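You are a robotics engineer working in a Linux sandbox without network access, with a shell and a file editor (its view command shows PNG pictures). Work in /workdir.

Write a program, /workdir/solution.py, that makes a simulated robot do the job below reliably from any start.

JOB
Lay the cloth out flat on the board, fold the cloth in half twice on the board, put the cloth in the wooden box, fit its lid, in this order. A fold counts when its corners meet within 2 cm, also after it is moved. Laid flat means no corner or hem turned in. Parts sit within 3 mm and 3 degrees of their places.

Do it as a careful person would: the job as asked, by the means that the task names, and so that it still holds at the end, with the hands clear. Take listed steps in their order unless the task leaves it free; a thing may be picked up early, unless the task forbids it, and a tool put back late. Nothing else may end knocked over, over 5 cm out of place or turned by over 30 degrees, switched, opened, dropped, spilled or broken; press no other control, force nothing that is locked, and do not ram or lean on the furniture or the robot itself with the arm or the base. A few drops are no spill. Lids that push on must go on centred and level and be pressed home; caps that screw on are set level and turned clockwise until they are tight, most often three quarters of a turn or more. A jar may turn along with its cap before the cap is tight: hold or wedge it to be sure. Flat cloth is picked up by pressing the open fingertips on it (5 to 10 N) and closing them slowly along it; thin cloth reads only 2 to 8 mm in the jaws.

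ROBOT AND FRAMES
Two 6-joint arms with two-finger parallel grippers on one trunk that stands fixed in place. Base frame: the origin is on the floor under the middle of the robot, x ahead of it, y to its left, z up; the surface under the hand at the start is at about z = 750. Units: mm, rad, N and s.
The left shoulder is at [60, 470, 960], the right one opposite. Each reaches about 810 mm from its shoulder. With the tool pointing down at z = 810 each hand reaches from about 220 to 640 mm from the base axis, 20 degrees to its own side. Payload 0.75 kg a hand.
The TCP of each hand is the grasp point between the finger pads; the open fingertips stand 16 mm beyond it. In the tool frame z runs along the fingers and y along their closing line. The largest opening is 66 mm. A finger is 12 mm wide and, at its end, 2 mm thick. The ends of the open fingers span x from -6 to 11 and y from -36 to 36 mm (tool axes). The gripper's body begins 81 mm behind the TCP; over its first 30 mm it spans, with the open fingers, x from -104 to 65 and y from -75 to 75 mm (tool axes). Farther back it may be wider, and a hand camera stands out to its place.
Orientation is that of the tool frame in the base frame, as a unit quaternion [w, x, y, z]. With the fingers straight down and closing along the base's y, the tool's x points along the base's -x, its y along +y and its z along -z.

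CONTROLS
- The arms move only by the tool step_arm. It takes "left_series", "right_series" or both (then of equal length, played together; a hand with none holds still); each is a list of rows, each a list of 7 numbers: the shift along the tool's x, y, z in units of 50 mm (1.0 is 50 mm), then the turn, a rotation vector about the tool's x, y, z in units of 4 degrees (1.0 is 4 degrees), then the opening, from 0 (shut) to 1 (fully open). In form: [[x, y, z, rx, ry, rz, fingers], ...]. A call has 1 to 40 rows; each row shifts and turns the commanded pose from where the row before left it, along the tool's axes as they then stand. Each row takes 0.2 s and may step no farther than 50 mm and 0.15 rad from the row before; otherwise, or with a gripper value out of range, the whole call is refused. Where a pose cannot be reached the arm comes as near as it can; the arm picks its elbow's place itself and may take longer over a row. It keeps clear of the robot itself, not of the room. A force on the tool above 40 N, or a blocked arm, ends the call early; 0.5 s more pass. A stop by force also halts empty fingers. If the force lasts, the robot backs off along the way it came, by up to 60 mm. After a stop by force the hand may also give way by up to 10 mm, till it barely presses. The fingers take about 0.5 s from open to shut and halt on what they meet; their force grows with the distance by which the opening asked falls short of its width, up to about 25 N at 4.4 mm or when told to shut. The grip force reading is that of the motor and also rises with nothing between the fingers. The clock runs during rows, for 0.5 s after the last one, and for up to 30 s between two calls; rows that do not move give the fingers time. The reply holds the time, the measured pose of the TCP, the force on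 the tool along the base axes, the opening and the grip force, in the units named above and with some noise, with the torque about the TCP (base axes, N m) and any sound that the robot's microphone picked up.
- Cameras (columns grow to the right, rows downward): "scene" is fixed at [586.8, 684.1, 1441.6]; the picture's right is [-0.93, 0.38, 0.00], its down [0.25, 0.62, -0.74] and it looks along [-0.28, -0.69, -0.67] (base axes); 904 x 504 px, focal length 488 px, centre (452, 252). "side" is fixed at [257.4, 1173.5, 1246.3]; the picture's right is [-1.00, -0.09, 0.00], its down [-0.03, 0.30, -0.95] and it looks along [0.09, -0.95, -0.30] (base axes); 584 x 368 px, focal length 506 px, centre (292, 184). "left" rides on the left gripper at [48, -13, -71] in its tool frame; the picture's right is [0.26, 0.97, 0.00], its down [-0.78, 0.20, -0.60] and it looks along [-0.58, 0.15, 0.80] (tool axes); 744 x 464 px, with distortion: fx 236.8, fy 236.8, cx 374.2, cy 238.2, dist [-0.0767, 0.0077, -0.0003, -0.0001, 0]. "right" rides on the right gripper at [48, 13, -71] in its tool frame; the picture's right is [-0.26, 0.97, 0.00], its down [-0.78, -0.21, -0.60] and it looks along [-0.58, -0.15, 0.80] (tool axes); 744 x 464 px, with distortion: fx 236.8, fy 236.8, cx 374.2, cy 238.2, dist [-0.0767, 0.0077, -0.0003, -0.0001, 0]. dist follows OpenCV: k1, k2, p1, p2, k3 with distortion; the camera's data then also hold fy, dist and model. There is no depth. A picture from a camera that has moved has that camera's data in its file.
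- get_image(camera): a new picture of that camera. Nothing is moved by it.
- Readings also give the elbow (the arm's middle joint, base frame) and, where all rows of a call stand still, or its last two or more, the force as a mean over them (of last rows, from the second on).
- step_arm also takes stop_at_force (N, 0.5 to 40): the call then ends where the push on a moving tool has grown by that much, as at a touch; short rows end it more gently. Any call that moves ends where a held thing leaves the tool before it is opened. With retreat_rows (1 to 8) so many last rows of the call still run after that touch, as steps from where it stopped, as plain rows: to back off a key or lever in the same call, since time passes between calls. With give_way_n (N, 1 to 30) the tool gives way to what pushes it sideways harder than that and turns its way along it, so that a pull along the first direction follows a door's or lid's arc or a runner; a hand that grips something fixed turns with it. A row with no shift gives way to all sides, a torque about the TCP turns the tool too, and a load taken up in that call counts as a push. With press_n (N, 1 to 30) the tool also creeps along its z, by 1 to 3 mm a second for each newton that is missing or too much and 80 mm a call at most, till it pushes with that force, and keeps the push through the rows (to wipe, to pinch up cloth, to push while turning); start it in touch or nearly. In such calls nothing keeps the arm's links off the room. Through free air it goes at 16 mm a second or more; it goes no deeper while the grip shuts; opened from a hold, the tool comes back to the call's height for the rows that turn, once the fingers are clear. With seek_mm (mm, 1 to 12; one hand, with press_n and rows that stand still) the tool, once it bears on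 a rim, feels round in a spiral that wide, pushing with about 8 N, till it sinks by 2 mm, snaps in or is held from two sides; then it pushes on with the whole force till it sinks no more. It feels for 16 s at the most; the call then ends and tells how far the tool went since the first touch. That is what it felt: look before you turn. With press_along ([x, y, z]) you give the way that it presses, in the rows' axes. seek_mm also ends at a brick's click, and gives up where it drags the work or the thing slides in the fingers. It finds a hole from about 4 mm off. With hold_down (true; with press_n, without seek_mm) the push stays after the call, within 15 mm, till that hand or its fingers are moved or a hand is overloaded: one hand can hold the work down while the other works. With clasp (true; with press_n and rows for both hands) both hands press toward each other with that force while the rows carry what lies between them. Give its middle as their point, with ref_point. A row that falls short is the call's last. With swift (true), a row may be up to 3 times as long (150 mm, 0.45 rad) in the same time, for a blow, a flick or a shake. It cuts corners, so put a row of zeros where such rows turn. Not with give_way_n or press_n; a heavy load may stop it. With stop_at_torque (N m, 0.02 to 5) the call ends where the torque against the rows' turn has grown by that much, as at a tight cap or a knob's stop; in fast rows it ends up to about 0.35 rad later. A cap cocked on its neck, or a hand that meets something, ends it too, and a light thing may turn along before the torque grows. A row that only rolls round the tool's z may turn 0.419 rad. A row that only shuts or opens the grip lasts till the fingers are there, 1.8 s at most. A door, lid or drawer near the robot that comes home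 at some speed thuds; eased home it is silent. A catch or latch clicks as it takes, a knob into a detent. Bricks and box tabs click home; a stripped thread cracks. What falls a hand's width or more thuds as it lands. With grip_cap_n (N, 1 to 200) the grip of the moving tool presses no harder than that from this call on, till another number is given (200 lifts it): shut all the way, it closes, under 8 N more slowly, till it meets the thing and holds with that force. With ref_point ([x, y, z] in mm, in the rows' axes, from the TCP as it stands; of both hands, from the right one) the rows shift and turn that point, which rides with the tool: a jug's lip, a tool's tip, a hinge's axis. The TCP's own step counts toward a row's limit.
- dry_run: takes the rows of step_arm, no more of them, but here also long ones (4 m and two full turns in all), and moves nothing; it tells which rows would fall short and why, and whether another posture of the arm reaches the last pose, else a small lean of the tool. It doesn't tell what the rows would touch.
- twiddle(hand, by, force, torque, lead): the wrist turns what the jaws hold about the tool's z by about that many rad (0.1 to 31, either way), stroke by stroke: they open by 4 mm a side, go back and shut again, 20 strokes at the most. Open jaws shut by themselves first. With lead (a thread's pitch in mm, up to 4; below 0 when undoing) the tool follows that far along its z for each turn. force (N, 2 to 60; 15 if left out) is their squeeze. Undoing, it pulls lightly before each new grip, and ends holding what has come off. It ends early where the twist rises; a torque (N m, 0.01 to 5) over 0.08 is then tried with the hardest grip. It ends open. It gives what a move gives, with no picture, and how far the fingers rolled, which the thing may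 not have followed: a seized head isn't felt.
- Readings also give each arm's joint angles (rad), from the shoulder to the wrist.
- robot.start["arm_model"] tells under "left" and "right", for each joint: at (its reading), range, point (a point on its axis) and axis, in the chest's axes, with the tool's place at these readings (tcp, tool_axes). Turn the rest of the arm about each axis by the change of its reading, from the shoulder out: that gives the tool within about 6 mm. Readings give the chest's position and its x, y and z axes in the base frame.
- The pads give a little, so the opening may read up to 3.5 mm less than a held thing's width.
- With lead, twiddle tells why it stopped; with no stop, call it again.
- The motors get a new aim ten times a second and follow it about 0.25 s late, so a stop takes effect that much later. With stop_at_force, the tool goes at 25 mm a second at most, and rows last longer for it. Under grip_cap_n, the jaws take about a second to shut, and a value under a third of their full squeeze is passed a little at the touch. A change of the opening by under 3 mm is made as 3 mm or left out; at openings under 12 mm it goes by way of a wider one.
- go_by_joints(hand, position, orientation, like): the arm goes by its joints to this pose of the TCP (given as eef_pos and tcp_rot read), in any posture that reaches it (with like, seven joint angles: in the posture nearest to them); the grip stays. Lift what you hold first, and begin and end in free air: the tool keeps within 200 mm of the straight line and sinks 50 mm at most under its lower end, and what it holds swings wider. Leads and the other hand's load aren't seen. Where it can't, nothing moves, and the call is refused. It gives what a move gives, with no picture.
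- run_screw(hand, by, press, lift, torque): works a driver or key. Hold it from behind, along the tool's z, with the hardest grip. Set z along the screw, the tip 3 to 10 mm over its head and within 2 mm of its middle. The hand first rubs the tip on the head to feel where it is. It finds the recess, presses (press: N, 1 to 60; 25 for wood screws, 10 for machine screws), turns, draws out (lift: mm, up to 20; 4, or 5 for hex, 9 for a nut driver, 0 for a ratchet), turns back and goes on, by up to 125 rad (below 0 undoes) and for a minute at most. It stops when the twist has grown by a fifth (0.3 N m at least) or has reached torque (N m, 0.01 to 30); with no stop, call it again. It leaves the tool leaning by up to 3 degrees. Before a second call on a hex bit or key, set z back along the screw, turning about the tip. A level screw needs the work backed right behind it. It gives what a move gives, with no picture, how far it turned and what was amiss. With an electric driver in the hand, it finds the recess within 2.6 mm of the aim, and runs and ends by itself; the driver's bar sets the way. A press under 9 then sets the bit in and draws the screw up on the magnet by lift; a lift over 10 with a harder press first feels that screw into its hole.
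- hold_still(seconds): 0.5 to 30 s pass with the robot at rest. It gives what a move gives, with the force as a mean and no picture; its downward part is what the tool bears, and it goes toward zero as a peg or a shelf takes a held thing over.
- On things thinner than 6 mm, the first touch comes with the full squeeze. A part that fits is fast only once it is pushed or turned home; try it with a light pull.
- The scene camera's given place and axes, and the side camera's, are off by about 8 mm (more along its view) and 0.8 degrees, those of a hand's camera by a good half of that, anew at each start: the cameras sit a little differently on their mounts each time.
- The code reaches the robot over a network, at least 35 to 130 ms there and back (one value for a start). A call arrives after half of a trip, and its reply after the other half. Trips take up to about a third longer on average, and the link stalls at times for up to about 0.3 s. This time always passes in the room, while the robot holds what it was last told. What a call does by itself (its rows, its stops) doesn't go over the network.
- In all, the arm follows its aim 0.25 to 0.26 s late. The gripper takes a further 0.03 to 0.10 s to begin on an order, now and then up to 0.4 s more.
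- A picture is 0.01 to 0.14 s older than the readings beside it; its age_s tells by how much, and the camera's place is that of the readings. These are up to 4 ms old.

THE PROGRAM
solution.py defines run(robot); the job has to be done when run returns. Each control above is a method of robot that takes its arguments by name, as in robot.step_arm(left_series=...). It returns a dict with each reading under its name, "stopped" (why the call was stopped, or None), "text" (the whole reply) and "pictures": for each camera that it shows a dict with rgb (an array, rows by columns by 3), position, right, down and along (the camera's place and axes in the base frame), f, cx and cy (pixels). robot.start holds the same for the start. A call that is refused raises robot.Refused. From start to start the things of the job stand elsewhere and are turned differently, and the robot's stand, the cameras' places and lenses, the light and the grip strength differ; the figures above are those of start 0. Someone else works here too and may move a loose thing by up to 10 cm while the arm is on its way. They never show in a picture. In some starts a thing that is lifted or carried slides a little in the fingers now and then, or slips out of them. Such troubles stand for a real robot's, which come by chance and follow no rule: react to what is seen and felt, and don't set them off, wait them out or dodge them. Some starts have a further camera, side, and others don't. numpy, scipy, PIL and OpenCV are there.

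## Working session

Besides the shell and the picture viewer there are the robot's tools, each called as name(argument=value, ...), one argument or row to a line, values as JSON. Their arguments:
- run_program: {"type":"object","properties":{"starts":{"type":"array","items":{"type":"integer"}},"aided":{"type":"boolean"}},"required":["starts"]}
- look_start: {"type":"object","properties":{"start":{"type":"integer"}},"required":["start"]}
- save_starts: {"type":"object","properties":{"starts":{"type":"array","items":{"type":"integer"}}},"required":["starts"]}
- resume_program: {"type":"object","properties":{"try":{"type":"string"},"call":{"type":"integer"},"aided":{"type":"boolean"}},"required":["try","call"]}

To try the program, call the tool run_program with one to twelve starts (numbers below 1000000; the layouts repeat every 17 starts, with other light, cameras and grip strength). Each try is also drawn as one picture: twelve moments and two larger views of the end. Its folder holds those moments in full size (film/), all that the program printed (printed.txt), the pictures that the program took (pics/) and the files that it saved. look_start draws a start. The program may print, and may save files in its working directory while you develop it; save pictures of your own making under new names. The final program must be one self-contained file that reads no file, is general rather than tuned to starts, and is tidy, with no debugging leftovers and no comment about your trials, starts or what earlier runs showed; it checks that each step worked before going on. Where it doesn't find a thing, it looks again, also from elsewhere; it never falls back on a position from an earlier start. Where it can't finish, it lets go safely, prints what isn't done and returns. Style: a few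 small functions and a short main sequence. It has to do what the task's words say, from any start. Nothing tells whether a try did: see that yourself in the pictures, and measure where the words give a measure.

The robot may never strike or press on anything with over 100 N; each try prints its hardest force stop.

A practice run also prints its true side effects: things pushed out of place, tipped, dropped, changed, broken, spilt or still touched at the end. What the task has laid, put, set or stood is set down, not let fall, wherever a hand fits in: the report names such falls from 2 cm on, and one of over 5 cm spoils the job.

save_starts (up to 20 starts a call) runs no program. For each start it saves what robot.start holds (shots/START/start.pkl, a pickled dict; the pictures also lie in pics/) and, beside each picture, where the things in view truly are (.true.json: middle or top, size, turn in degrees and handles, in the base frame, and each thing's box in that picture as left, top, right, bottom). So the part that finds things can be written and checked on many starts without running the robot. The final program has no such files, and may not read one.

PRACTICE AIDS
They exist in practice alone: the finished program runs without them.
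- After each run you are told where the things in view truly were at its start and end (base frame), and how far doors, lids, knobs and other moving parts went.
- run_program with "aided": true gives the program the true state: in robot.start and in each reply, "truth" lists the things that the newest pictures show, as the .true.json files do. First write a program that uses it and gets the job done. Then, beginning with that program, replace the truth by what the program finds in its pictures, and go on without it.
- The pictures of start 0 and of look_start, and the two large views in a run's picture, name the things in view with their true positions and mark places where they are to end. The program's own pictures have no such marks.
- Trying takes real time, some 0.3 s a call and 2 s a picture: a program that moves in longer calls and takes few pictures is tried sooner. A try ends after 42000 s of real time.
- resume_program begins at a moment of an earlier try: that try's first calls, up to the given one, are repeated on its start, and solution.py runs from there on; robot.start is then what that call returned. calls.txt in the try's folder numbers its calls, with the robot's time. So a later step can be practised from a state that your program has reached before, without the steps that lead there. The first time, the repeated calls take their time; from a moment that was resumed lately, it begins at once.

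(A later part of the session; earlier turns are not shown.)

run_program(
  starts=[61,62,63,64,65,67,68,69,70,71,73,74],
  aided=true,
)

```text
start 61: the program ran to its end; ended at 2002 s after 1036 calls; force stops 0; side effects: none; picture: runs/122_start61/film.png
truly, at the start (base frame, mm): cloth middle [356.0, 313.0, 761.0], its own corners [[331.0, 371.0, 744.0], [261.0, 323.0, 747.0], [468.0, 276.0, 740.0], [366.0, 385.0, 745.0]], 25% lying open; board top [402.0, -34.0, 745.0], turned -83.0 degrees; cloth box top [355.0, -392.0, 745.0], turned -83.0 degrees; wooden lid middle [625.0, -348.0, 761.0], turned -75.0 degrees; wooden box middle [355.0, -392.0, 762.0], turned -83.0 degrees
truly, at the end (base frame, mm): cloth middle [426.0, 36.0, 748.0], its own corners [[273.0, -116.0, 746.0], [573.0, -110.0, 746.0], [577.0, 198.0, 746.0], [270.0, 172.0, 759.0]], 94% lying open; board top [402.0, -34.0, 745.0], turned -83.0 degrees; cloth box top [355.0, -392.0, 745.0], turned -83.0 degrees; wooden lid middle [625.0, -348.0, 761.0], turned -75.0 degrees; wooden box middle [355.0, -392.0, 762.0], turned -83.0 degrees

start 62: the program ran to its end; ended at 1026 s after 535 calls; force stops 2, the hardest at 40 N; side effects: none; picture: runs/122_start62/film.png
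truly, at the start (base frame, mm): cloth middle [427.0, 307.0, 757.0], its own corners [[422.0, 394.0, 743.0], [361.0, 345.0, 755.0], [510.0, 234.0, 743.0], [477.0, 372.0, 745.0]], 25% lying open; board top [431.0, -74.0, 748.0], turned -92.0 degrees; cloth box top [329.0, -421.0, 748.0], turned -92.0 degrees; wooden lid middle [579.0, -428.0, 764.0], turned -96.0 degrees; wooden box middle [329.0, -421.0, 764.0], turned -92.0 degrees
truly, at the end (base frame, mm): cloth middle [316.0, -419.0, 754.0], its own corners [[388.0, -340.0, 761.0], [384.0, -345.0, 759.0], [392.0, -347.0, 749.0], [384.0, -342.0, 763.0]], 26% lying open; board top [431.0, -74.0, 748.0], turned -92.0 degrees; cloth box top [329.0, -421.0, 748.0], turned -92.0 degrees; wooden lid middle [329.0, -421.0, 802.0], turned -92.0 degrees; wooden box middle [329.0, -421.0, 764.0], turned -92.0 degrees

start 63: the program ran to its end; ended at 2487 s after 1210 calls; force stops 0; side effects: paste cloth is still touched; picture: runs/122_start63/film.png
truly, at the start (base frame, mm): cloth middle [323.0, 285.0, 767.0], its own corners [[262.0, 338.0, 747.0], [244.0, 256.0, 759.0], [429.0, 312.0, 747.0], [314.0, 359.0, 747.0]], 22% lying open; board top [395.0, -81.0, 752.0], turned -85.0 degrees; cloth box top [337.0, -438.0, 752.0], turned -85.0 degrees; wooden lid middle [592.0, -428.0, 768.0], turned 179.0 degrees; wooden box middle [337.0, -438.0, 769.0], turned -85.0 degrees; juniper jar middle [758.0, 106.0, 793.0], turned -97.0 degrees; myrrh jar middle [735.0, 206.0, 784.0], turned -105.0 degrees
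truly, at the end (base frame, mm): cloth middle [426.0, -25.0, 757.0], its own corners [[573.0, -188.0, 759.0], [304.0, -95.0, 767.0], [268.0, 124.0, 753.0], [568.0, 121.0, 753.0]], 84% lying open; board top [395.0, -81.0, 752.0], turned -85.0 degrees; wooden lid middle [592.0, -428.0, 768.0], turned 179.0 degrees; wooden box middle [337.0, -438.0, 769.0], turned -85.0 degrees; laurel jar middle [768.0, -78.0, 784.0], turned -85.0 degrees

start 64: the program ran to its end; ended at 2174 s after 1103 calls; force stops 0; side effects: paste cloth is still touched; picture: runs/122_start64/film.png
truly, at the start (base frame, mm): cloth middle [390.0, 260.0, 752.0], its own corners [[355.0, 322.0, 735.0], [307.0, 257.0, 741.0], [493.0, 251.0, 735.0], [411.0, 340.0, 736.0]], 24% lying open; board top [402.0, -98.0, 740.0], turned -87.0 degrees; cloth box top [328.0, -451.0, 740.0], turned -87.0 degrees; wooden lid middle [594.0, -451.0, 756.0], turned -84.0 degrees; wooden box middle [328.0, -451.0, 756.0], turned -87.0 degrees; sage jar middle [773.0, -237.0, 781.0], turned -85.0 degrees
truly, at the end (base frame, mm): cloth middle [408.0, -38.0, 744.0], its own corners [[562.0, 113.0, 749.0], [258.0, 110.0, 748.0], [261.0, -166.0, 758.0], [540.0, -198.0, 741.0]], 91% lying open; board top [402.0, -98.0, 740.0], turned -87.0 degrees; cloth box top [328.0, -451.0, 740.0], turned -87.0 degrees; wooden lid middle [594.0, -451.0, 756.0], turned -84.0 degrees; wooden box middle [328.0, -451.0, 756.0], turned -87.0 degrees

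start 65: the program ran to its end; ended at 1047 s after 543 calls; force stops 0; side effects: none; picture: runs/122_start65/film.png
truly, at the start (base frame, mm): cloth middle [447.0, 299.0, 760.0], its own corners [[394.0, 377.0, 743.0], [351.0, 290.0, 749.0], [552.0, 300.0, 743.0], [452.0, 386.0, 744.0]], 26% lying open; board top [450.0, -93.0, 748.0], turned -93.0 degrees; cloth box top [342.0, -438.0, 748.0], turned -93.0 degrees; wooden lid middle [626.0, -522.0, 764.0], turned -92.0 degrees; wooden box middle [342.0, -438.0, 765.0], turned -93.0 degrees
truly, at the end (base frame, mm): cloth middle [339.0, -436.0, 753.0], its own corners [[390.0, -352.0, 759.0], [394.0, -344.0, 749.0], [395.0, -350.0, 751.0], [394.0, -347.0, 756.0]], 26% lying open; board top [450.0, -93.0, 748.0], turned -93.0 degrees; wooden lid middle [340.0, -441.0, 802.0], turned -93.0 degrees; wooden box middle [341.0, -440.0, 765.0], turned -93.0 degrees

start 67: the program ran to its end; ended at 2603 s after 1348 calls; force stops 0; side effects: none; picture: runs/122_start67/film.png
truly, at the start (base frame, mm): cloth middle [297.0, 347.0, 753.0], its own corners [[271.0, 459.0, 737.0], [210.0, 374.0, 745.0], [396.0, 288.0, 737.0], [329.0, 429.0, 737.0]], 28% lying open; board top [384.0, -2.0, 742.0], turned -84.0 degrees; cloth box top [331.0, -359.0, 742.0], turned -84.0 degrees; wooden lid middle [613.0, -424.0, 758.0], turned -168.0 degrees; wooden box middle [331.0, -359.0, 759.0], turned -84.0 degrees; sage jar middle [762.0, -118.0, 783.0], turned -81.0 degrees
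truly, at the end (base frame, mm): cloth middle [332.0, -353.0, 748.0], its own corners [[393.0, -260.0, 748.0], [396.0, -264.0, 743.0], [384.0, -270.0, 750.0], [385.0, -269.0, 748.0]], 26% lying open; board top [384.0, -2.0, 742.0], turned -84.0 degrees; cloth box top [330.0, -359.0, 742.0], turned -84.0 degrees; wooden lid middle [329.0, -359.0, 796.0], turned -174.0 degrees; wooden box middle [330.0, -359.0, 759.0], turned -84.0 degrees

start 68: the program ran to its end; ended at 2325 s after 1159 calls; force stops 0; side effects: none; picture: runs/122_start68/film.png
truly, at the start (base frame, mm): cloth middle [456.0, 279.0, 751.0], its own corners [[426.0, 346.0, 732.0], [372.0, 281.0, 738.0], [552.0, 269.0, 732.0], [464.0, 349.0, 733.0]], 23% lying open; board top [398.0, -69.0, 737.0], turned -91.0 degrees; cloth box top [301.0, -417.0, 737.0], turned -91.0 degrees; wooden lid middle [562.0, -417.0, 753.0], turned -73.0 degrees; wooden box middle [301.0, -417.0, 753.0], turned -91.0 degrees; sage jar middle [760.0, -232.0, 778.0], turned -89.0 degrees; cassia jar middle [777.0, -320.0, 786.0], turned -110.0 degrees
truly, at the end (base frame, mm): cloth middle [304.0, -414.0, 743.0], its own corners [[360.0, -326.0, 747.0], [353.0, -332.0, 738.0], [358.0, -329.0, 740.0], [359.0, -327.0, 741.0]], 26% lying open; board top [398.0, -69.0, 737.0], turned -91.0 degrees; cloth box top [301.0, -418.0, 737.0], turned -91.0 degrees; wooden lid middle [300.0, -419.0, 791.0], turned -91.0 degrees; wooden box middle [301.0, -418.0, 753.0], turned -91.0 degrees

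start 69: the program ran to its end; ended at 654 s after 320 calls; force stops 0; side effects: none; picture: runs/122_start69/film.png
truly, at the start (base frame, mm): cloth middle [467.0, 290.0, 763.0], its own corners [[428.0, 353.0, 746.0], [372.0, 285.0, 756.0], [579.0, 273.0, 746.0], [468.0, 366.0, 747.0]], 26% lying open; board top [436.0, -49.0, 751.0], turned -91.0 degrees; cloth box top [339.0, -397.0, 751.0], turned -91.0 degrees; wooden lid middle [606.0, -396.0, 767.0], turned 99.0 degrees; wooden box middle [339.0, -397.0, 768.0], turned -91.0 degrees; sage jar middle [797.0, -212.0, 792.0], turned -89.0 degrees
truly, at the end (base frame, mm): cloth middle [345.0, -386.0, 758.0], its own corners [[421.0, -309.0, 752.0], [416.0, -312.0, 754.0], [421.0, -312.0, 757.0], [407.0, -312.0, 759.0]], 25% lying open; board top [436.0, -49.0, 751.0], turned -91.0 degrees; cloth box top [338.0, -397.0, 751.0], turned -91.0 degrees; wooden lid middle [337.0, -398.0, 805.0], turned 89.0 degrees; wooden box middle [338.0, -397.0, 768.0], turned -91.0 degrees

start 70: the program ran to its end; ended at 925 s after 477 calls; force stops 0; side effects: none; picture: runs/122_start70/film.png
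truly, at the start (base frame, mm): cloth middle [427.0, 351.0, 763.0], its own corners [[405.0, 417.0, 742.0], [342.0, 364.0, 749.0], [535.0, 308.0, 742.0], [442.0, 409.0, 742.0]], 22% lying open; board top [421.0, -32.0, 747.0], turned -91.0 degrees; cloth box top [324.0, -381.0, 747.0], turned -91.0 degrees; wooden lid middle [600.0, -383.0, 763.0], turned -117.0 degrees; wooden box middle [324.0, -381.0, 763.0], turned -91.0 degrees
truly, at the end (base frame, mm): cloth middle [324.0, -367.0, 751.0], its own corners [[390.0, -289.0, 754.0], [394.0, -286.0, 751.0], [398.0, -292.0, 749.0], [398.0, -293.0, 748.0]], 26% lying open; board top [421.0, -32.0, 747.0], turned -91.0 degrees; cloth box top [324.0, -379.0, 747.0], turned -91.0 degrees; wooden lid middle [323.0, -378.0, 801.0], turned -91.0 degrees; wooden box middle [324.0, -379.0, 763.0], turned -91.0 degrees

start 71: the program ran to its end; ended at 1034 s after 509 calls; force stops 0; side effects: none; picture: runs/122_start71/film.png
truly, at the start (base frame, mm): cloth middle [487.0, 199.0, 761.0], its own corners [[453.0, 255.0, 740.0], [396.0, 208.0, 750.0], [607.0, 171.0, 740.0], [484.0, 267.0, 742.0]], 25% lying open; board top [454.0, -141.0, 745.0], turned -91.0 degrees; cloth box top [360.0, -490.0, 745.0], turned -91.0 degrees; wooden lid middle [607.0, -522.0, 761.0], turned 91.0 degrees; wooden box middle [360.0, -490.0, 762.0], turned -91.0 degrees
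truly, at the end (base frame, mm): cloth middle [359.0, -485.0, 753.0], its own corners [[415.0, -400.0, 750.0], [403.0, -396.0, 746.0], [408.0, -397.0, 747.0], [417.0, -397.0, 748.0]], 24% lying open; board top [454.0, -141.0, 745.0], turned -91.0 degrees; wooden lid middle [358.0, -493.0, 799.0], turned 89.0 degrees; wooden box middle [359.0, -492.0, 762.0], turned -91.0 degrees

start 73: the program ran to its end; ended at 868 s after 439 calls; force stops 0; side effects: none; picture: runs/122_start73/film.png
truly, at the start (base frame, mm): cloth middle [425.0, 282.0, 752.0], its own corners [[371.0, 321.0, 736.0], [341.0, 250.0, 739.0], [534.0, 302.0, 737.0], [398.0, 356.0, 738.0]], 24% lying open; board top [431.0, -74.0, 741.0], turned -85.0 degrees; cloth box top [370.0, -430.0, 741.0], turned -85.0 degrees; wooden lid middle [656.0, -426.0, 757.0], turned 100.0 degrees; wooden box middle [370.0, -430.0, 758.0], turned -85.0 degrees
truly, at the end (base frame, mm): cloth middle [384.0, -427.0, 746.0], its own corners [[453.0, -344.0, 742.0], [439.0, -347.0, 752.0], [453.0, -352.0, 748.0], [448.0, -337.0, 742.0]], 27% lying open; board top [431.0, -74.0, 741.0], turned -85.0 degrees; cloth box top [373.0, -428.0, 741.0], turned -85.0 degrees; wooden lid middle [374.0, -427.0, 795.0], turned 95.0 degrees; wooden box middle [373.0, -428.0, 758.0], turned -85.0 degrees

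start 74: the program ran to its end; ended at 2112 s after 1211 calls; force stops 0; side effects: paste cloth is still touched; picture: runs/122_start74/film.png
truly, at the start (base frame, mm): cloth middle [356.0, 301.0, 763.0], its own corners [[333.0, 369.0, 742.0], [271.0, 315.0, 753.0], [458.0, 265.0, 743.0], [373.0, 369.0, 745.0]], 23% lying open; board top [438.0, -94.0, 747.0], turned -84.0 degrees; cloth box top [384.0, -452.0, 747.0], turned -84.0 degrees; wooden lid middle [663.0, -409.0, 763.0], turned -90.0 degrees; wooden box middle [384.0, -452.0, 764.0], turned -84.0 degrees
truly, at the end (base frame, mm): cloth middle [413.0, -38.0, 750.0], its own corners [[247.0, 106.0, 751.0], [561.0, 119.0, 749.0], [558.0, -196.0, 749.0], [285.0, -175.0, 764.0]], 91% lying open; board top [438.0, -94.0, 747.0], turned -84.0 degrees; cloth box top [384.0, -452.0, 747.0], turned -84.0 degrees; wooden lid middle [663.0, -409.0, 763.0], turned -90.0 degrees; wooden box middle [384.0, -452.0, 764.0], turned -84.0 degrees
```

```bash
cd /workdir && ./py 122 | cut -c1-260 | head -220
```

```text
61: SH SH ST ST !lost SH HE HE83 PU88 PU92 SC SL85 SL95 cl84 PU97 SL98 TU94 PU95 PU98 SC SL95 SL98 PU99 TU98 PU98 SC SL95 SL96 SL96 cr88 PU98 SL98 cl86 PU98 SL96 PU99 SL99 G2 L15 L1 G1.7 h 22 -2 h 39 -67 !right_holds_its_corner_badly UN96 SL98 SL99 G2 L3 G0 L9
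62: SH ST HE ST68 PU69 PU72 PU78 PU79 SC SL79 SL81 SL81 cr81 PU90 cl77 PU90 PU93 PU94 TU88 PU98 PU99 SL98 SL97 PU98 G2 L9 L2 G2 h 12 -6 h 30 -13 
   #366 chk [2 2 -4 -0] gap [3 5] OFF [5 16] TU51 
   #389 chk [-1 7 1 -7] gap [] OFF [5 16] L2 G2.7 h 13 -24 26 
   #441 chk [5 9 -3 7] gap [4] OFF 12 L25 L-1 G4.3 G4.3 box 94 OFF 16 
   #507 chk [4 -1 -2 2] gap [9] OFF 16 | lid at [0.7 0.3 0.8] 38.9 | lid at [4.1 3.6 1.3] 39.4 | end t=1025
63: SH SH ST ST ST85 PU89 PU95 PU95 PU95 PU95 SL96 PU97 SL99 G1.8 L24 L1 G1.9 h 23 -6 h 32 -27 
   #255 chk [4 1 -9 2] gap [22 10] OFF [15 15] !MEET UN SH ST ST ST ST SH !nc ST ST ST ST HE69 PU76 PU78 PU79 SL83 cl83 PU94 TU91 PU100 SL98 SL99 SL100 G1.8 L18 L4 L3 G1.6 h 23 -18 h 27 -24 
   #699 chk [6 -0 -1 1] gap [17 4] OFF [10 13] TU49 
   #721 chk [-4 15 -0 -2] gap [] OFF [12 15] !MEET UN SH ST ST90 PU91 PU94 SC SL93 SL96 SL96 cr87 PU98 cl88 PU94 PU96 TU90 PU96 PU97 SC SL97 SL101 SL96 cl86 PU95 PU96 SL96 TU84 PU93 PU95 SL93 cr82 PU94 PU96 SL96 PU96 SL100 G0 G1.8 L28 L1 G0 L7 L9 L6 L3 L3 G1.6
64: SH ST !lost ST ST SH ST ST SH !nc ST HE ST70 PU75 PU92 SC SL94 SL96 SL96 cr85 PU99 SL98 SL97 PU100 G0 G0 G0 !right_missed_its_corner UN88 PU97 SL96 PU98 G2.8 G2.8 G2.8 !right_missed_its_corner UN87 PU98 SL97 SL98 PU99 G2.8 G2 L6 L2 G1.6 h 23 -2 h 23 -2 !ri
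65: SH HE !a_hand_fell_short !a_hand_fell_short SH ST HE99 SL97 PU99 SL98 PU99 G1.7 L1 G0 L7 L10 L7 L0 G1.7 h 14 -15 h 57 -73 !right_holds_its_corner_badly UN97 SL99 SL98 G1.7 L1 G0 L7 L7 L7 L7 L3 G1.7 h 9 -10 h 41 -27 
   #372 chk [-3 3 1 -1] gap [6 8] OFF [3 5] TU51 
   #395 chk [1 5 1 -0] gap [] OFF [2 3] L-1 G2.6 h 18 -24 26 
   #447 chk [7 2 2 0] gap [7] OFF 12 L22 L-5 G4.1 G4.3 box 99 OFF 12 
   #513 chk [-0 -1 -0 1] gap [9] OFF 12 | lid at [0.7 -1.3 0.7] 37.7 | lid at [1.1 -0.1 0.9] 37.9 | end t=1046
67: SH SH !lost ST ST ST HE HE77 PU80 PU82 PU81 SC SL80 SL91 SL90 cl77 PU92 PU93 TU93 PU95 PU95 SC SL89 SL93 SL94 cl81 PU95 PU96 SL97 PU99 G1.8 L27 L-2 G0 L41 L10 L2 G1.9 h -7 -9 !left_holds_its_corner_badly UN95 SL95 PU95 SC SL90 SL94 SL93 cl80 PU95 PU95 PU96
   #875 chk [0 1 -9 2] gap [7 4] OFF [6 27] TU49 
   #897 chk [8 5 -1 -13] gap [] OFF [5 26] L-5 G2.5 h 25 -30 25 
   #948 chk [13 -2 -3 -1] gap [6] OFF 31 !MEET UN SH ST HE94 PU97 SL94 cr85 PU97 SL99 TU93 PU97 PU98 SL98 SL99 G1.9 L19 L-2 G1.9 h 19 -6 h 45 -44 
   #1167 chk [-1 1 -5 -1] gap [5 4] OFF [5 13] TU48 
   #1189 chk [-5 3 1 -5] gap [] OFF [5 11] L-11 L-5 G2.7 h 26 -26 24 
   #1248 chk [-1 -3 -2 1] gap [11] OFF 11 L17 L0 G4.5 G4.2 box 93 OFF 14 
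   #1317 chk [2 1 -0 8] gap [6] OFF 14 | lid at [-0.7 0.9 0.4] 39.8 | lid at [-1.7 0.5 1] 40.4 | end t=2603
68: SH ST !nc ST ST92 PU95 PU95 SL95 PU96 SL94 PU96 PU96 G0 G2 L8 L-2 G1.7 h 29 -2 h 25 -24 
   #266 chk [1 -2 -1 -1] gap [6 6] OFF [3 6] TU49 
   #288 chk [-3 3 -5 -7] gap [] OFF [5 5] L7 L-3 G2.6 h 29 -25 24 
   #343 chk [1 0 -3 2] gap [5] OFF 10 L31 L-1 G4.6 G3.8 box 98 OFF 21 
   #407 chk [1 -5 5 -2] gap [21] OFF 21 !MEET UN SH ST ST !lost ST HE83 PU87 PU87 PU88 SC SL89 SL95 SL94 cr73 PU82 SL85 TU89 PU94 PU94 PU94 TU94 PU95 PU95 TU89 PU94 PU95 SC SL88 SL87 SL92 cr82 PU94 PU96 HE93 PU93 PU96 PU95 SL98 TU95 SL96 PU98 SL97 G1.7 L26 L-3
   #983 chk [1 -4 -3 -5] gap [4 8] OFF [4 8] TU49 
   #1005 chk [-1 1 -1 -4] gap [] OFF [2 8] L-6 L-5 G2.6 h 27 -22 25 
   #1062 chk [-2 5 -11 2] gap [7] OFF 11 L28 L-5 G4.3 G3.8 box 94 OFF 12 
   #1129 chk [3 -7 2 0] gap [5] OFF 12 | lid at [-0.3 0.1 1.6] 40.5 | lid at [-0.5 1 1.6] 40.5 | end t=2324
69: SH ST HE93 PU95 SL95 PU96 G2 L0 G2 h 15 -2 h 32 -18 
   #152 chk [3 -1 -0 -5] gap [11 7] OFF [5 9] TU50 
   #174 chk [-1 7 0 -2] gap [] OFF [7 11] L-2 G2.9 h 24 -18 24 
   #226 chk [-0 3 -13 3] gap [9] OFF 10 L22 L-1 G4.7 G4 box 93 OFF 15 
   #292 chk [-0 3 -1 1] gap [11] OFF 15 | lid at [0.1 -0.4 -0.8] 39.6 | lid at [0.6 0.5 -0.8] 39.7 | end t=654
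70: SH ST ST ST ST83 PU90 PU90 SL90 cr78 PU92 PU97 SL97 PU98 SL97 G1.8 L4 L0 G1.7 h 23 -2 h 24 -22 
   #288 chk [3 -1 -3 -3] gap [6 8] OFF [3 7] TU48 
   #310 chk [-2 1 1 -5] gap [] OFF [4 7] L9 L0 G2.7 h 36 -21 26 
   #368 chk [5 1 4 1] gap [11] OFF 10 L26 L0 G4.3 G3.9 box 96 OFF 11 
   #433 chk [2 1 3 2] gap [9] OFF 11 !the_lid_has_moved | lid at [-0.8 -0.2 1.6] 39.1 | lid at [0.3 -1.2 2.2] 39.7 | end t=924
71: SH SH ST83 PU81 PU80 PU81 PU82 SC SL92 SL96 SL97 SL98 cl82 PU97 PU99 SL100 SL99 SL99 PU100 G1.9 L-36 L3 L6 L-3 G1.9 h 20 -13 h 32 -46 
   #322 chk [3 1 1 -4] gap [8 7] OFF [3 5] TU49 
   #345 chk [-11 1 1 -3] gap [] OFF [4 5] L9 L-2 G2.7 h 37 -27 25 
   #403 chk [-1 3 1 1] gap [9] OFF 13 L37 L-8 L-8 L-2 G5.3 G3.8 box 93 OFF 15 
   #480 chk [-1 -14 -1 0] gap [5] OFF 15 | lid at [-0.1 -1.3 1.2] 37.8 | lid at [-0.5 -1.3 1.4] 38 | end t=1034
73: SH !nc ST !a_hand_fell_short ST96 PU98 SL97 cr87 PU98 SL99 SL98 G2 L-2 G2 h 18 -3 h 34 -21 
   #241 chk [2 1 0 -2] gap [13 17] OFF [8 9] TU48 
   #263 chk [-6 6 1 -3] gap [] OFF [9 12] L-2 G2.7 h 18 -17 25 
   #317 chk [-5 1 -2 4] gap [20] OFF 13 L-2 G3.1 L12 L-24 L-17 L24 L-15 G4.4 G3.7 box 97 OFF 18 
   #411 chk [10 4 7 4] gap [12] OFF 18 | lid at [0.6 0.3 -0.3] 39.5 | lid at [0.7 -1.7 0.1] 39.9 | end t=868
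74: SH ST ST83 PU88 PU88 PU89 SL94 cr78 PU94 PU96 TU91 PU98 SL96 SL97 G2.1 L-11 L0 G0 L-3 G1.8 h 22 -11 h 50 -17 !right_holds_its_corner_badly UN98 SC SL94 SL96 SL97 cl93 PU95 PU97 SL97 PU100 SL96 PU98 G2.1 L0 G0.7 L6 L6 L4 L4 L4 G0 L11 L9 L11 L11 L11 G0.2 !le
```

```bash
cd /workdir && cat src/i_main.py 2>/dev/null || ls src; wc src/*
```

```text
# ---------------------------------------------------------------- checking the folds

def corner_gap(view, board, place, first, second):
    """How far apart the corners lie that face these two ways. The red checks tell where the top layer ends."""
    def overlap(way):
        ways = np.array([heading(bearing(way) + off * DEG) for off in range(-20, 21)])
        wave = max(red @ np.exp(2j * np.pi * cells @ ways.T / CHECK), key=abs)
        return way * (wrap(np.angle(wave) * CHECK / (2 * np.pi) + MARGIN + 6, CHECK) - 6)

    cloth = Cloth([view], place, board, 100)
    outer, inner = cloth.corner(first, second), ndimage.binary_erosion(cloth.mask, iterations=3)
    cells, colours = cloth.points[inner] - outer, view.colours(view.pixels(cloth.points))[inner]
    weights, red = np.exp(-(length(cells + (first + second) * 40) / 30) ** 2), np.log(colours[:, 0] / colours[:, 1])
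    red = weights * (red - np.average(red, weights=weights))
    near = cloth.cells[length(cloth.cells - outer) < 45]
    corners = np.array([outer + overlap(first) + overlap(second),
                        *(near[(near @ mix(first, second, share)).argmax()] for share in (.27, .73))])
    return length(corners - corners[:, None]).max()


def check_fold(rig, cloth, depth, width, views=(), limit=21):
    """Check the size of the folded cloth, and that its far corners meet in these views of the left and right ones."""
    (way, across), excess = cloth.axes(), cloth.sides() - (width, depth, width, depth)
    gaps = [np.median([corner_gap(view, rig.board, place, way, across * side) for view in of_corner])
            for of_corner, place, side in zip(views, cloth.outer_corners()[::3], (1, -1))]
    SAY('check', depth, width, excess.round(), 'gap', np.round(gaps), rig.robot.offsets())
    if max(gaps, default=0) > limit or excess.max() > 13 or excess.min() < -20:
        raise Trouble("the corners of the fold do not meet")


def close_ups(rig, cloth, arms):
    """Views of the far left corner of the cloth and, with both hands, of its far right one too."""
    rig.park([arm for arm in rig.arms if arm not in arms])
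    rig.move({arm: [rig.rise(arm), arm.step_to(place, pointing(-arm.side * QUARTER), 1.0, 200), Step(), Step()]
              for arm, place in zip(arms, cloth.outer_corners()[::3])})
    return [[rig.look(arm)] for arm in arms]


# ---------------------------------------------------------------- the job

def fold_twice(rig, cloth):
    """Fold the flat cloth to a strip, and the strip to a square. Gives where that then lies."""
    first_fold(rig, cloth)
    strip = find_cloth(rig, work_place(rig))
    check_fold(rig, strip, CLOTH / 2, CLOTH, close_ups(rig, strip, rig.arms))
    strip = find_cloth(rig, turn_strip(rig, strip))
    check_fold(rig, strip, CLOTH, CLOTH / 2)
    second_fold(rig, strip)
    square = attempt(rig, draw_in, find_cloth(rig, strip.frame()[0] + X * 30))
    check_fold(rig, square, CLOTH / 2, CLOTH / 2, close_ups(rig, square, [rig.left]))
    return square.frame()[0]


def put_in_box(rig, place, limit):
    """Carry the folded cloth into the box, where its corners must meet within limit. Gives the box and the lid."""
    box, lid = find_box_and_lid(rig)
    pick_up(rig, find_cloth(rig, place))
    box = stow(rig, box)
    square, views = settle(rig, box)
    check_fold(rig, square, CLOTH / 2, CLOTH / 2, [views], limit)
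    return box, lid


def pack_cloth(rig):
    """Spread and fold the cloth and put it in the box, anew if a fold is not true. Gives the box and the lid."""
    place = place_on(rig.board, 0, 300)
    for limit in np.linspace(17, 20, 7):
        with recovering(rig):
            return put_in_box(rig, fold_twice(rig, spread(rig, place)), limit)
        if rig.robot.t > P['until']: raise SystemError
        with recovering(rig):
            unfold(rig)
        place = work_place(rig)
    raise Trouble("the cloth is not folded and in the box, and the lid is not on")


def close_box(rig, box, lid):
    for _ in range(4):
        with recovering(rig):
            box, lid = find_box_and_lid(rig, (box, lid))
            if min(place_on(box, -BOX / 2, side * BOX / 2)[0] for side in (1, -1)) < PLATE_FRONT - 6:
                print("the box lies partly under the robot's base plate, where the lid cannot go")
                break
            return put_lid_on(rig, box, lid)
    raise Trouble("the lid is not on")


def find_board(rig):
    for _ in range(2):
        with recovering(rig):
            return calibrate(rig, spot_board(rig))
    raise Trouble("the cloth, the box and the lid are left as they were")


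def run(robot):
    rig = Rig(robot)
    try:
        find_board(rig)
        box, lid = pack_cloth(rig)
        close_box(rig, box, lid)
    except Trouble as trouble:
        print("The job is not done:", trouble)
    with recovering(rig):
        rig.park(rig.arms)
   88   351  2673 src/a_head.py
  130   916  6885 src/b_arm.py
  131   856  6463 src/c_view.py
  158   991  8493 src/d_rig.py
  137   894  7317 src/e_sight.py
  481  3224 24410 src/f_cloth.py
  206  1587 11993 src/g_fold.py
  164   964  7785 src/h_box.py
  104   611  4865 src/i_main.py
 1599 10394 80884 total
```

```bash
cd /workdir && ./py 122 | grep -E '^(61|64|74|67|65):' | cut -c1-1500; cat src/g_fold.py
```

```text
61: SH SH ST ST !lost SH HE HE83 PU88 PU92 SC SL85 SL95 cl84 PU97 SL98 TU94 PU95 PU98 SC SL95 SL98 PU99 TU98 PU98 SC SL95 SL96 SL96 cr88 PU98 SL98 cl86 PU98 SL96 PU99 SL99 G2 L15 L1 G1.7 h 22 -2 h 39 -67 !right_holds_its_corner_badly UN96 SL98 SL99 G2 L3 G0 L9 L9 L6 L3 L4 G1.7 h 22 -2 h 43 -73 !right_holds_its_corner_badly UN94 PU95 PU97 SC SL91 SL89 SL90 cr82 PU94 PU97 SL98 SL99 G1.7 L3 G0 L10 L3 G1.7 h 23 -2 h 39 -73 !right_holds_its_corner_badly UN96 SL96 TU93 PU96 PU98 SL98 G1.7 L3 G0 L24 L3 L3 L4 L2 G2 h 22 -13 h 52 -67 !right_holds_its_corner_badly UN97 SL98 SL98 G2 L3 G0 L9 L16 L6 L4 L3 G2 h 20 -12 h 50 -67 !right_holds_its_corner_badly UN !SystemError | end t=2001
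64: SH ST !lost ST ST SH ST ST SH !nc ST HE ST70 PU75 PU92 SC SL94 SL96 SL96 cr85 PU99 SL98 SL97 PU100 G0 G0 G0 !right_missed_its_corner UN88 PU97 SL96 PU98 G2.8 G2.8 G2.8 !right_missed_its_corner UN87 PU98 SL97 SL98 PU99 G2.8 G2 L6 L2 G1.6 h 23 -2 h 23 -2 !right_holds_its_corner_badly UN93 PU93 PU96 SL91 cr83 PU95 PU95 TU79 PU98 SL96 cr88 PU97 cl86 PU96 TU84 PU95 PU96 PU97 SL93 cr85 PU97 SL96 PU97 SL97 G0 G0 G0 !right_missed_its_corner UN80 PU92 PU94 SL93 cr80 PU96 TU89 PU97 PU98 SL98 cr86 PU99 SL98 SL99 G1.6 L12 L5 L3 L3 L2 G2 h 23 -7 h -3 -26 !right_holds_its_corner_badly !SystemError | end t=2174
65: SH HE !a_hand_fell_short !a_hand_fell_short SH ST HE99 SL97 PU99 SL98 PU99 G1.7 L1 G0 L7 L10 L7 L0 G1.7 h 14 -15 h 57 -73 !right_holds_its_corner_badly UN97 SL99 SL98 G1.7 L1 G0 L7 L7 L7 L7 L3 G1.7 h 9 -10 h 41 -27 
67: SH SH !lost ST ST ST HE HE77 PU80 PU82 PU81 SC SL80 SL91 SL90 cl77 PU92 PU93 TU93 PU95 PU95 SC SL89 SL93 SL94 cl81 PU95 PU96 SL97 PU99 G1.8 L27 L-2 G0 L41 L10 L2 G1.9 h -7 -9 !left_holds_its_corner_badly UN95 SL95 PU95 SC SL90 SL94 SL93 cl80 PU95 PU95 PU96 TU90 PU95 PU95 SL92 cr82 PU87 SL80 TU80 PU88 PU90 PU89 SL91 cr83 PU92 SL96 cl89 PU97 SL96 PU98 SL97 SL98 G1.9 L4 L0 G1.9 h 21 -6 h 27 -21 
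74: SH ST ST83 PU88 PU88 PU89 SL94 cr78 PU94 PU96 TU91 PU98 SL96 SL97 G2.1 L-11 L0 G0 L-3 G1.8 h 22 -11 h 50 -17 !right_holds_its_corner_badly UN98 SC SL94 SL96 SL97 cl93 PU95 PU97 SL97 PU100 SL96 PU98 G2.1 L0 G0.7 L6 L6 L4 L4 L4 G0 L11 L9 L11 L11 L11 G0.2 !left_missed_its_corner UN89 PU93 PU96 SC SL90 SL95 PU94 PU96 SL95 TU96 PU97 SC SL95 SL93 SL92 cl79 PU93 PU94 PU95 PU98 SL98 SL97 G1.8 L0 G0 L6 L27 L6 L4 L4 G0 !left_does_not_see_its_corner UN94 PU97 SC SL94 SL95 SL94 cl77 PU94 PU94 PU95 SL97 TU90 PU97 PU97 SL96 SL97 G2.1 L-2 G1.8 h 14 -5 h 42 -62 !right_holds_its_corner_badly UN98 SL95 cr85 PU96 PU96 PU96 SL96 PU99 SL97 G0 G0 G0 !right_missed_its_corner UN88 PU97 SL97 SL96 G2.8 G1.8 L-3 G1.8 h 16 -6 h 34 -67 !right_holds_its_corner_badly !SystemError | end t=2112
# ---------------------------------------------------------------- folding

def shut_on_cloth(rig, arm, fewest, most):
    """Shut the fingers. Gives whether the opening fits so many layers, held by their faces."""
    rig.move({arm: [Step(opening=0.0), Step(), Step()]}, grip_cap_n=10)
    SAY('gripped', arm.width, arm.squeeze, rig.robot.in_hand(arm) if rig.look(arm) else 0)
    return .65 + .8 * fewest < arm.width < 1.3 + 1.05 * most


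class Edge:
    """The left edge of the board, where the left hand gets under a far (end 1) or near (end -1) corner."""

    def __init__(self, rig, corner, end):
        self.rig, self.arm, self.end = rig, rig.left, end
        self.ahead, self.left, _ = within(rig.board, corner)

    def jaws(self, aside, inside, up, opening=1.0, lean=62, roll=0):
        """The pose with the lower fingertip so far aside from the corner and inside the edge."""
        lower = place_on(self.rig.board, self.ahead - self.end * aside, BOARD / 2 - inside, up)
        return over_finger(lower, sideways(self.arm, self.rig.board.yaw, lean, 90 + (90 - roll) * self.end), opening)

    def overhang(self):
        """Look from beside the board. Notes where the corner is, and gives how far the hem beside it juts out."""
        rig, arm, board = self.rig, self.arm, self.rig.board
        rig.move({arm: [rig.rise(arm), self.jaws(50, -50, 90), self.jaws(50, -40, 38 + 11 * self.end), Step(), Step()]})
        view, points = rig.look(arm), ground(place_on(board, self.ahead, BOARD / 2), board.yaw, 60, 1.5)
        colours, cells = view.colours(view.pixels(points)), within(board, points) - Y * BOARD / 2
        jutting = (cells[..., 1] > 3) & (warmth(colours) > 0) & (colours[..., 0] > 80) & view.shows(points)
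        layers = ndimage.binary_opening(jutting | Cloth.pale(view, colours, board), np.ones((1, 2)))
        cells = cells[largest_part(ndimage.binary_opening(ndimage.binary_closing(layers, np.ones((1, 8))), np.ones((4, 4))))]
        if len(cells) < 200:
            raise Trouble("the left hand does not see its corner")
        self.ahead = cells[(cells @ (Y + X * self.end)).argmax(), 0]
        return cells[abs(cells[:, 0] - self.ahead + self.end * 17) < 5, 1].max(initial=-60)

    def take(self, layers, aside, shift):
        """Get all layers between the fingers. Several are stiff enough to be shifted on up the lower finger."""
        rig, arm, jaws, roll = self.rig, self.arm, self.jaws, 20 * (layers == 4)
        for wanted in (9, 15, 20) if layers == 1 else (4, 0, 8):
            lack = 0
            for rest in range(4, -1, -1):
                overhang = self.overhang()
                SAY('lack', round(wanted - overhang), rig.robot.nearest(place_on(rig.board, self.ahead, BOARD / 2 + overhang)))
                if -3 * layers < overhang - wanted < 6 or not rest:
                    break
                lack = (wanted + 1.5 - overhang) / (2 if (wanted - overhang) * lack < 0 else 1)
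                shift(lack)
            rig.move({arm: [jaws(aside, -17 - max(overhang, 0), up) for up in (15, 0)]}, 100)
            rig.press({arm: arm.goal}, 2, [1.0] * 6)
            rig.press({arm: arm.goal}, 2, [1.0] * 8, {arm: (jaws(aside, 4, 0).tip - arm.goal.tip) * (X + Y) / 8})
            if layers > 1:
                shift(26 - overhang)
            reached = (self.ahead - within(rig.board, arm.goal.tip)[0]) * self.end
            rig.robot.both(('at edge', arm.pose()[0] - jaws(0, 0, -6).tip), [arm])
            rig.move({arm: [jaws(reached, *point) for point in (
                (-2, 4), (-1, 6, .7, 59, roll / 3), (1, 8, .4, 56, roll / 1.5), (2, 10, .12, 54, roll))]}, 16)
            if shut_on_cloth(rig, arm, layers, layers):
                return
            rig.move({arm: [jaws(reached, inside, 10, .6, 58) for inside in (0, -55)]}, 60, grip_cap_n=200)
        raise Trouble("the left hand missed its corner")

    def take_layers(self, layers, aside):
        """Take a corner of the folded cloth, which the right hand shifts."""
        rig, across = self.rig, heading(self.rig.board.yaw + QUARTER)
        place = place_on(rig.board, self.ahead - self.end * 60, min(self.left, BOARD / 2) - 62)
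        press_on(rig, {rig.right: place - across * max(place[1] + .65 * place[0] - 345, 0)})
        self.take(layers, aside, lambda far: drag(rig, {rig.right: across * far}))


def take_from_hem(rig, cloth):
    """Take the near right corner by its faces with the right hand, while the left one holds its hem up."""
    (left, right), hem = rig.arms, Hem(rig, cloth, rig.right)
    SAY('tent', hem.nearer)
    for far in np.array([94, 90, 85]) - hem.nearer:
        hem.run_along(-1, 35, ((5, mix(50, far, .5), 33, 9), (20, far, 30, 9)))
        if shut_on_cloth(rig, right, 1, 1):
            break
        hem.withdraw()
    else:
        raise Trouble("the right hand missed its corner")
    rig.move({left: [hem.lowered(10)], right: [hem.jaws(-far - 10, 28, 16, 0, 0.0)]}, 80)
    unpinch(rig, {left: hem.hold})
    rig.move({left: [rig.rise(left)], right: [hem.jaws(-far - 35, 36, 16, 0, 0.0)]})


def held_corner(rig, arm, view, usual):
    """How far the corner in these fingers lies to their side and behind their tips, as the other hand sees it."""
    tip, rot = arm.pose()
    plane = ground(np.zeros(3), 0, 70, 1)[..., (1, 2, 0)]
    colours = view.colours(view.pixels(tip + plane @ rot.T))
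    red = colours[..., 0]
    pale = Cloth.pale(view, colours, rig.board) & (red > .63 * np.median(red[80:110, 50:90]))
    pale = largest_part(ndimage.binary_fill_holes(ndimage.binary_opening(pale, np.ones((3, 3)))))
    cells, hidden = plane[pale], ndimage.binary_closing(pale, np.ones((1, 31))) & ~pale
    if (length(cells) < 25).sum() < 100:
        raise Trouble(f"the corner in the {arm.name} hand is not in view")
    hem, finger = cells[cells[:, 0] > -24, 2].min(), plane[hidden & (length(plane - 4 * X) < 16), 2]
    bite = max(np.clip(finger.max() - 2, -6, 6) - hem, 4) if len(finger) > 15 else max(-hem, 4)
    aside = cells[cells[:, 2] < max(hem + 8, 0), 0].max() + bite / 5 - 6
    SAY('held', round(aside), round(2 - bite), rig.robot.in_hand(arm))
    if (abs(np.subtract((aside, bite), usual)) > (18, 22)).any():
        raise Trouble(f"the {arm.name} hand holds its corner badly")
    aside, bite = mix(np.array(usual), (aside, bite), np.array([.75, .65]))
    return aside, -bite - 3


def lower_corner(rig, arm, way):
    """The far corner of the cloth's lower half, as the hand sees it that carries the upper half."""
    part = Cloth([rig.look(arm)], arm.goal.tip + way * 110, rig.board, 100)
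    SAY('lower', rig.robot.nearest(part.corner(way, np.cross(UP, way) * arm.side))[:2])
    return part.corner(way, np.cross(UP, way) * arm.side)


def carry_over(rig, held, follow=lambda step, roll: {}):
    """Roll the hands over with the corners that they hold, to just above the far corners. Gives their last poses."""
    def poses(places, on, up, roll):
        steps = {arm: Step(place + way * on + UP * up, sideways(arm, yaw, 54 + 24 * np.sin(roll * DEG) ** 2, roll))
                 for arm, place in places.items()}
        return {**steps, **follow(steps[rig.left], roll)}

    yaw, (way, across, _) = rig.board.yaw, turn(UP * rig.board.yaw).T
    span = CLOTH - 10 + sum(ahead for _, ahead in held.values())
    places = {arm: rig.left.goal.tip - UP * 13 - across * span * (arm is rig.right) for arm in held}
    rig.carry(*(poses(places, *point) for point in (
        (0, 55, 25), (5, 105, 55), (15, 135, 85), (75, 110, 120), (105, 90, 135))), speed=120)
    places = {arm: lower_corner(rig, arm, way) - way * aside + across * arm.side * ahead
              for arm, (aside, ahead) in held.items()}
    rig.carry(poses(places, -30, 55, 170), speed=100)
    rig.carry(poses(places, -6, 24, 180), speed=100)
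    return {arm: poses(places, 0, 16, 180)[arm] for arm in held}


def let_slip(rig, ends, path=((23, 0), (46, 8), (50, 70))):
    """Lift the upper fingers at these poses, and draw the hands back and up along a path."""
    def drawn_back(arm, end, back, up):
        way = heading(bearing(end.rot[:, 2]))
        return arm.step_to(end.tip - way * back + UP * up, turn(np.cross(UP, way) * back * .35 * DEG) @ end.rot)

    rig.move({arm: [end] for arm, end in ends.items()}, 40)
    rig.robot.both(('laid', [arm.pose()[0] - end.tip for arm, end in ends.items()]))
    ends = {arm: over_finger(end.tip - UP * 2, end.rot, .5) for arm, end in ends.items()}
    rig.move({arm: [end, Step()] for arm, end in ends.items()}, 30, grip_cap_n=200)
    rig.move({arm: [drawn_back(arm, end, *point) for point in path] for arm, end in ends.items()}, 60)


def first_fold(rig, cloth):
    """Take both near corners by their faces, and carry them over to the far ones."""
    def shift(lack):
        press_on(rig, {left: place_on(rig.board, edge.ahead + 32, BOARD / 2 - 25 - max(lack, 0))}, .5)
        if lack > 0:
            rig.carry(shifted({right: right.goal}, across * lack), speed=80)
        drag(rig, {left: across * lack})
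        if lack < 0:
            rig.carry(shifted({right: right.goal}, across * lack), speed=80)

    (left, right), across = rig.arms, heading(rig.board.yaw + QUARTER)
    goal = place_on(rig.board, 0, max(72, -36 - rig.board.centre[1]))
    cloth = smooth(rig, bring(rig, cloth, np.r_[411 + 150 * abs(rig.board.yaw), goal[1:]], 12))
    take_from_hem(rig, cloth)
    edge = Edge(rig, cloth.outer_corners()[1], -1)
    edge.take(1, 18, shift)
    held = {left: held_corner(rig, left, rig.look(right), (24, 6)),
            right: held_corner(rig, right, rig.look(left), (29, 31))}
    let_slip(rig, carry_over(rig, held))


def turn_strip(rig, cloth):
    """Turn the strip so that its hems lie along the left edge of the board, and press its fold flat."""
    goal = place_on(rig.board, np.clip(418 - place_on(rig.board, 0, 170)[0], -25, 45), 138)
    cloth = attempt(rig, turn_cloth, cloth, np.minimum(place_on(rig.board, 30, 70), (410, 30, np.inf)))
    near, far = cloth.outer_corners()[2:] + Y * 6
    holds = filter(None, (rig.right.level_step(mix(near, far, share), bearing(far - near) + QUARTER, 1.0)
                          for share in (.135, .237, .446, .554, .763, .865)))
    rig.move({rig.right: [Step(hold.tip + UP * up, *hold[1:]) for hold in holds for up in (45, 15, -8, -8, 45)]}, 150)
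    rig.park([rig.right])
    press_on(rig, {rig.left: cloth.frame()[0] + Y * 25})
    drag(rig, {rig.left: goal - cloth.frame()[0]})
    return goal


def second_fold(rig, cloth):
    """Carry the near end of the strip over to its far end."""
    def follow(step, roll):
        return {right: Step(step.tip + across * span + UP * roll / 12 + way * (lead * np.cos(roll * DEG) - roll / 7), hold.rot)}

    (left, right), (way, across) = rig.arms, cloth.axes()
    Edge(rig, cloth.outer_corners()[1], -1).take_layers(2, 28)
    rig.move({right: [rig.rise(right), lookout(right, left.goal.tip - across * 100, .55), Step()]})
    view = rig.look(right)
    aside, ahead = held_corner(rig, left, view, (29, 27))
    corner = Cloth([view], left.goal.tip, rig.board, 170).corner(-way, -across)
    hold = right.level_step(corner + way * 18 + across * 20, bearing(across), .72, 20, 30)
    pinch(rig, {right: hold}, 10, {right: 2 * way})
    lead, span = np.array([way, across]) @ (right.goal.tip - left.goal.tip)
    # The upper half slips back a little when the folded cloth is carried, so it is laid a little long.
    ends = carry_over(rig, {left: (aside - 4, ahead)}, follow)
    tip = right.goal.tip
    rig.move({right: [Step(opening=1.0), Step(), right.step_to(tip + UP * 35, hold.rot)]})
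    with suppress(Trouble):
        rig.move({right: [right.step_to(tip + way * on + UP * up, hold.rot, .1)
                          for on, up in ((-30, 35), (-30, -18), (20, -19), (55, -21), (35, 25))]}, 80)
    let_slip(rig, ends)
    rig.park([right])
    press_on(rig, {left: ends[left].tip - UP * 12 + way * (aside - 18) - across * (ahead + 14)}, .1)
```

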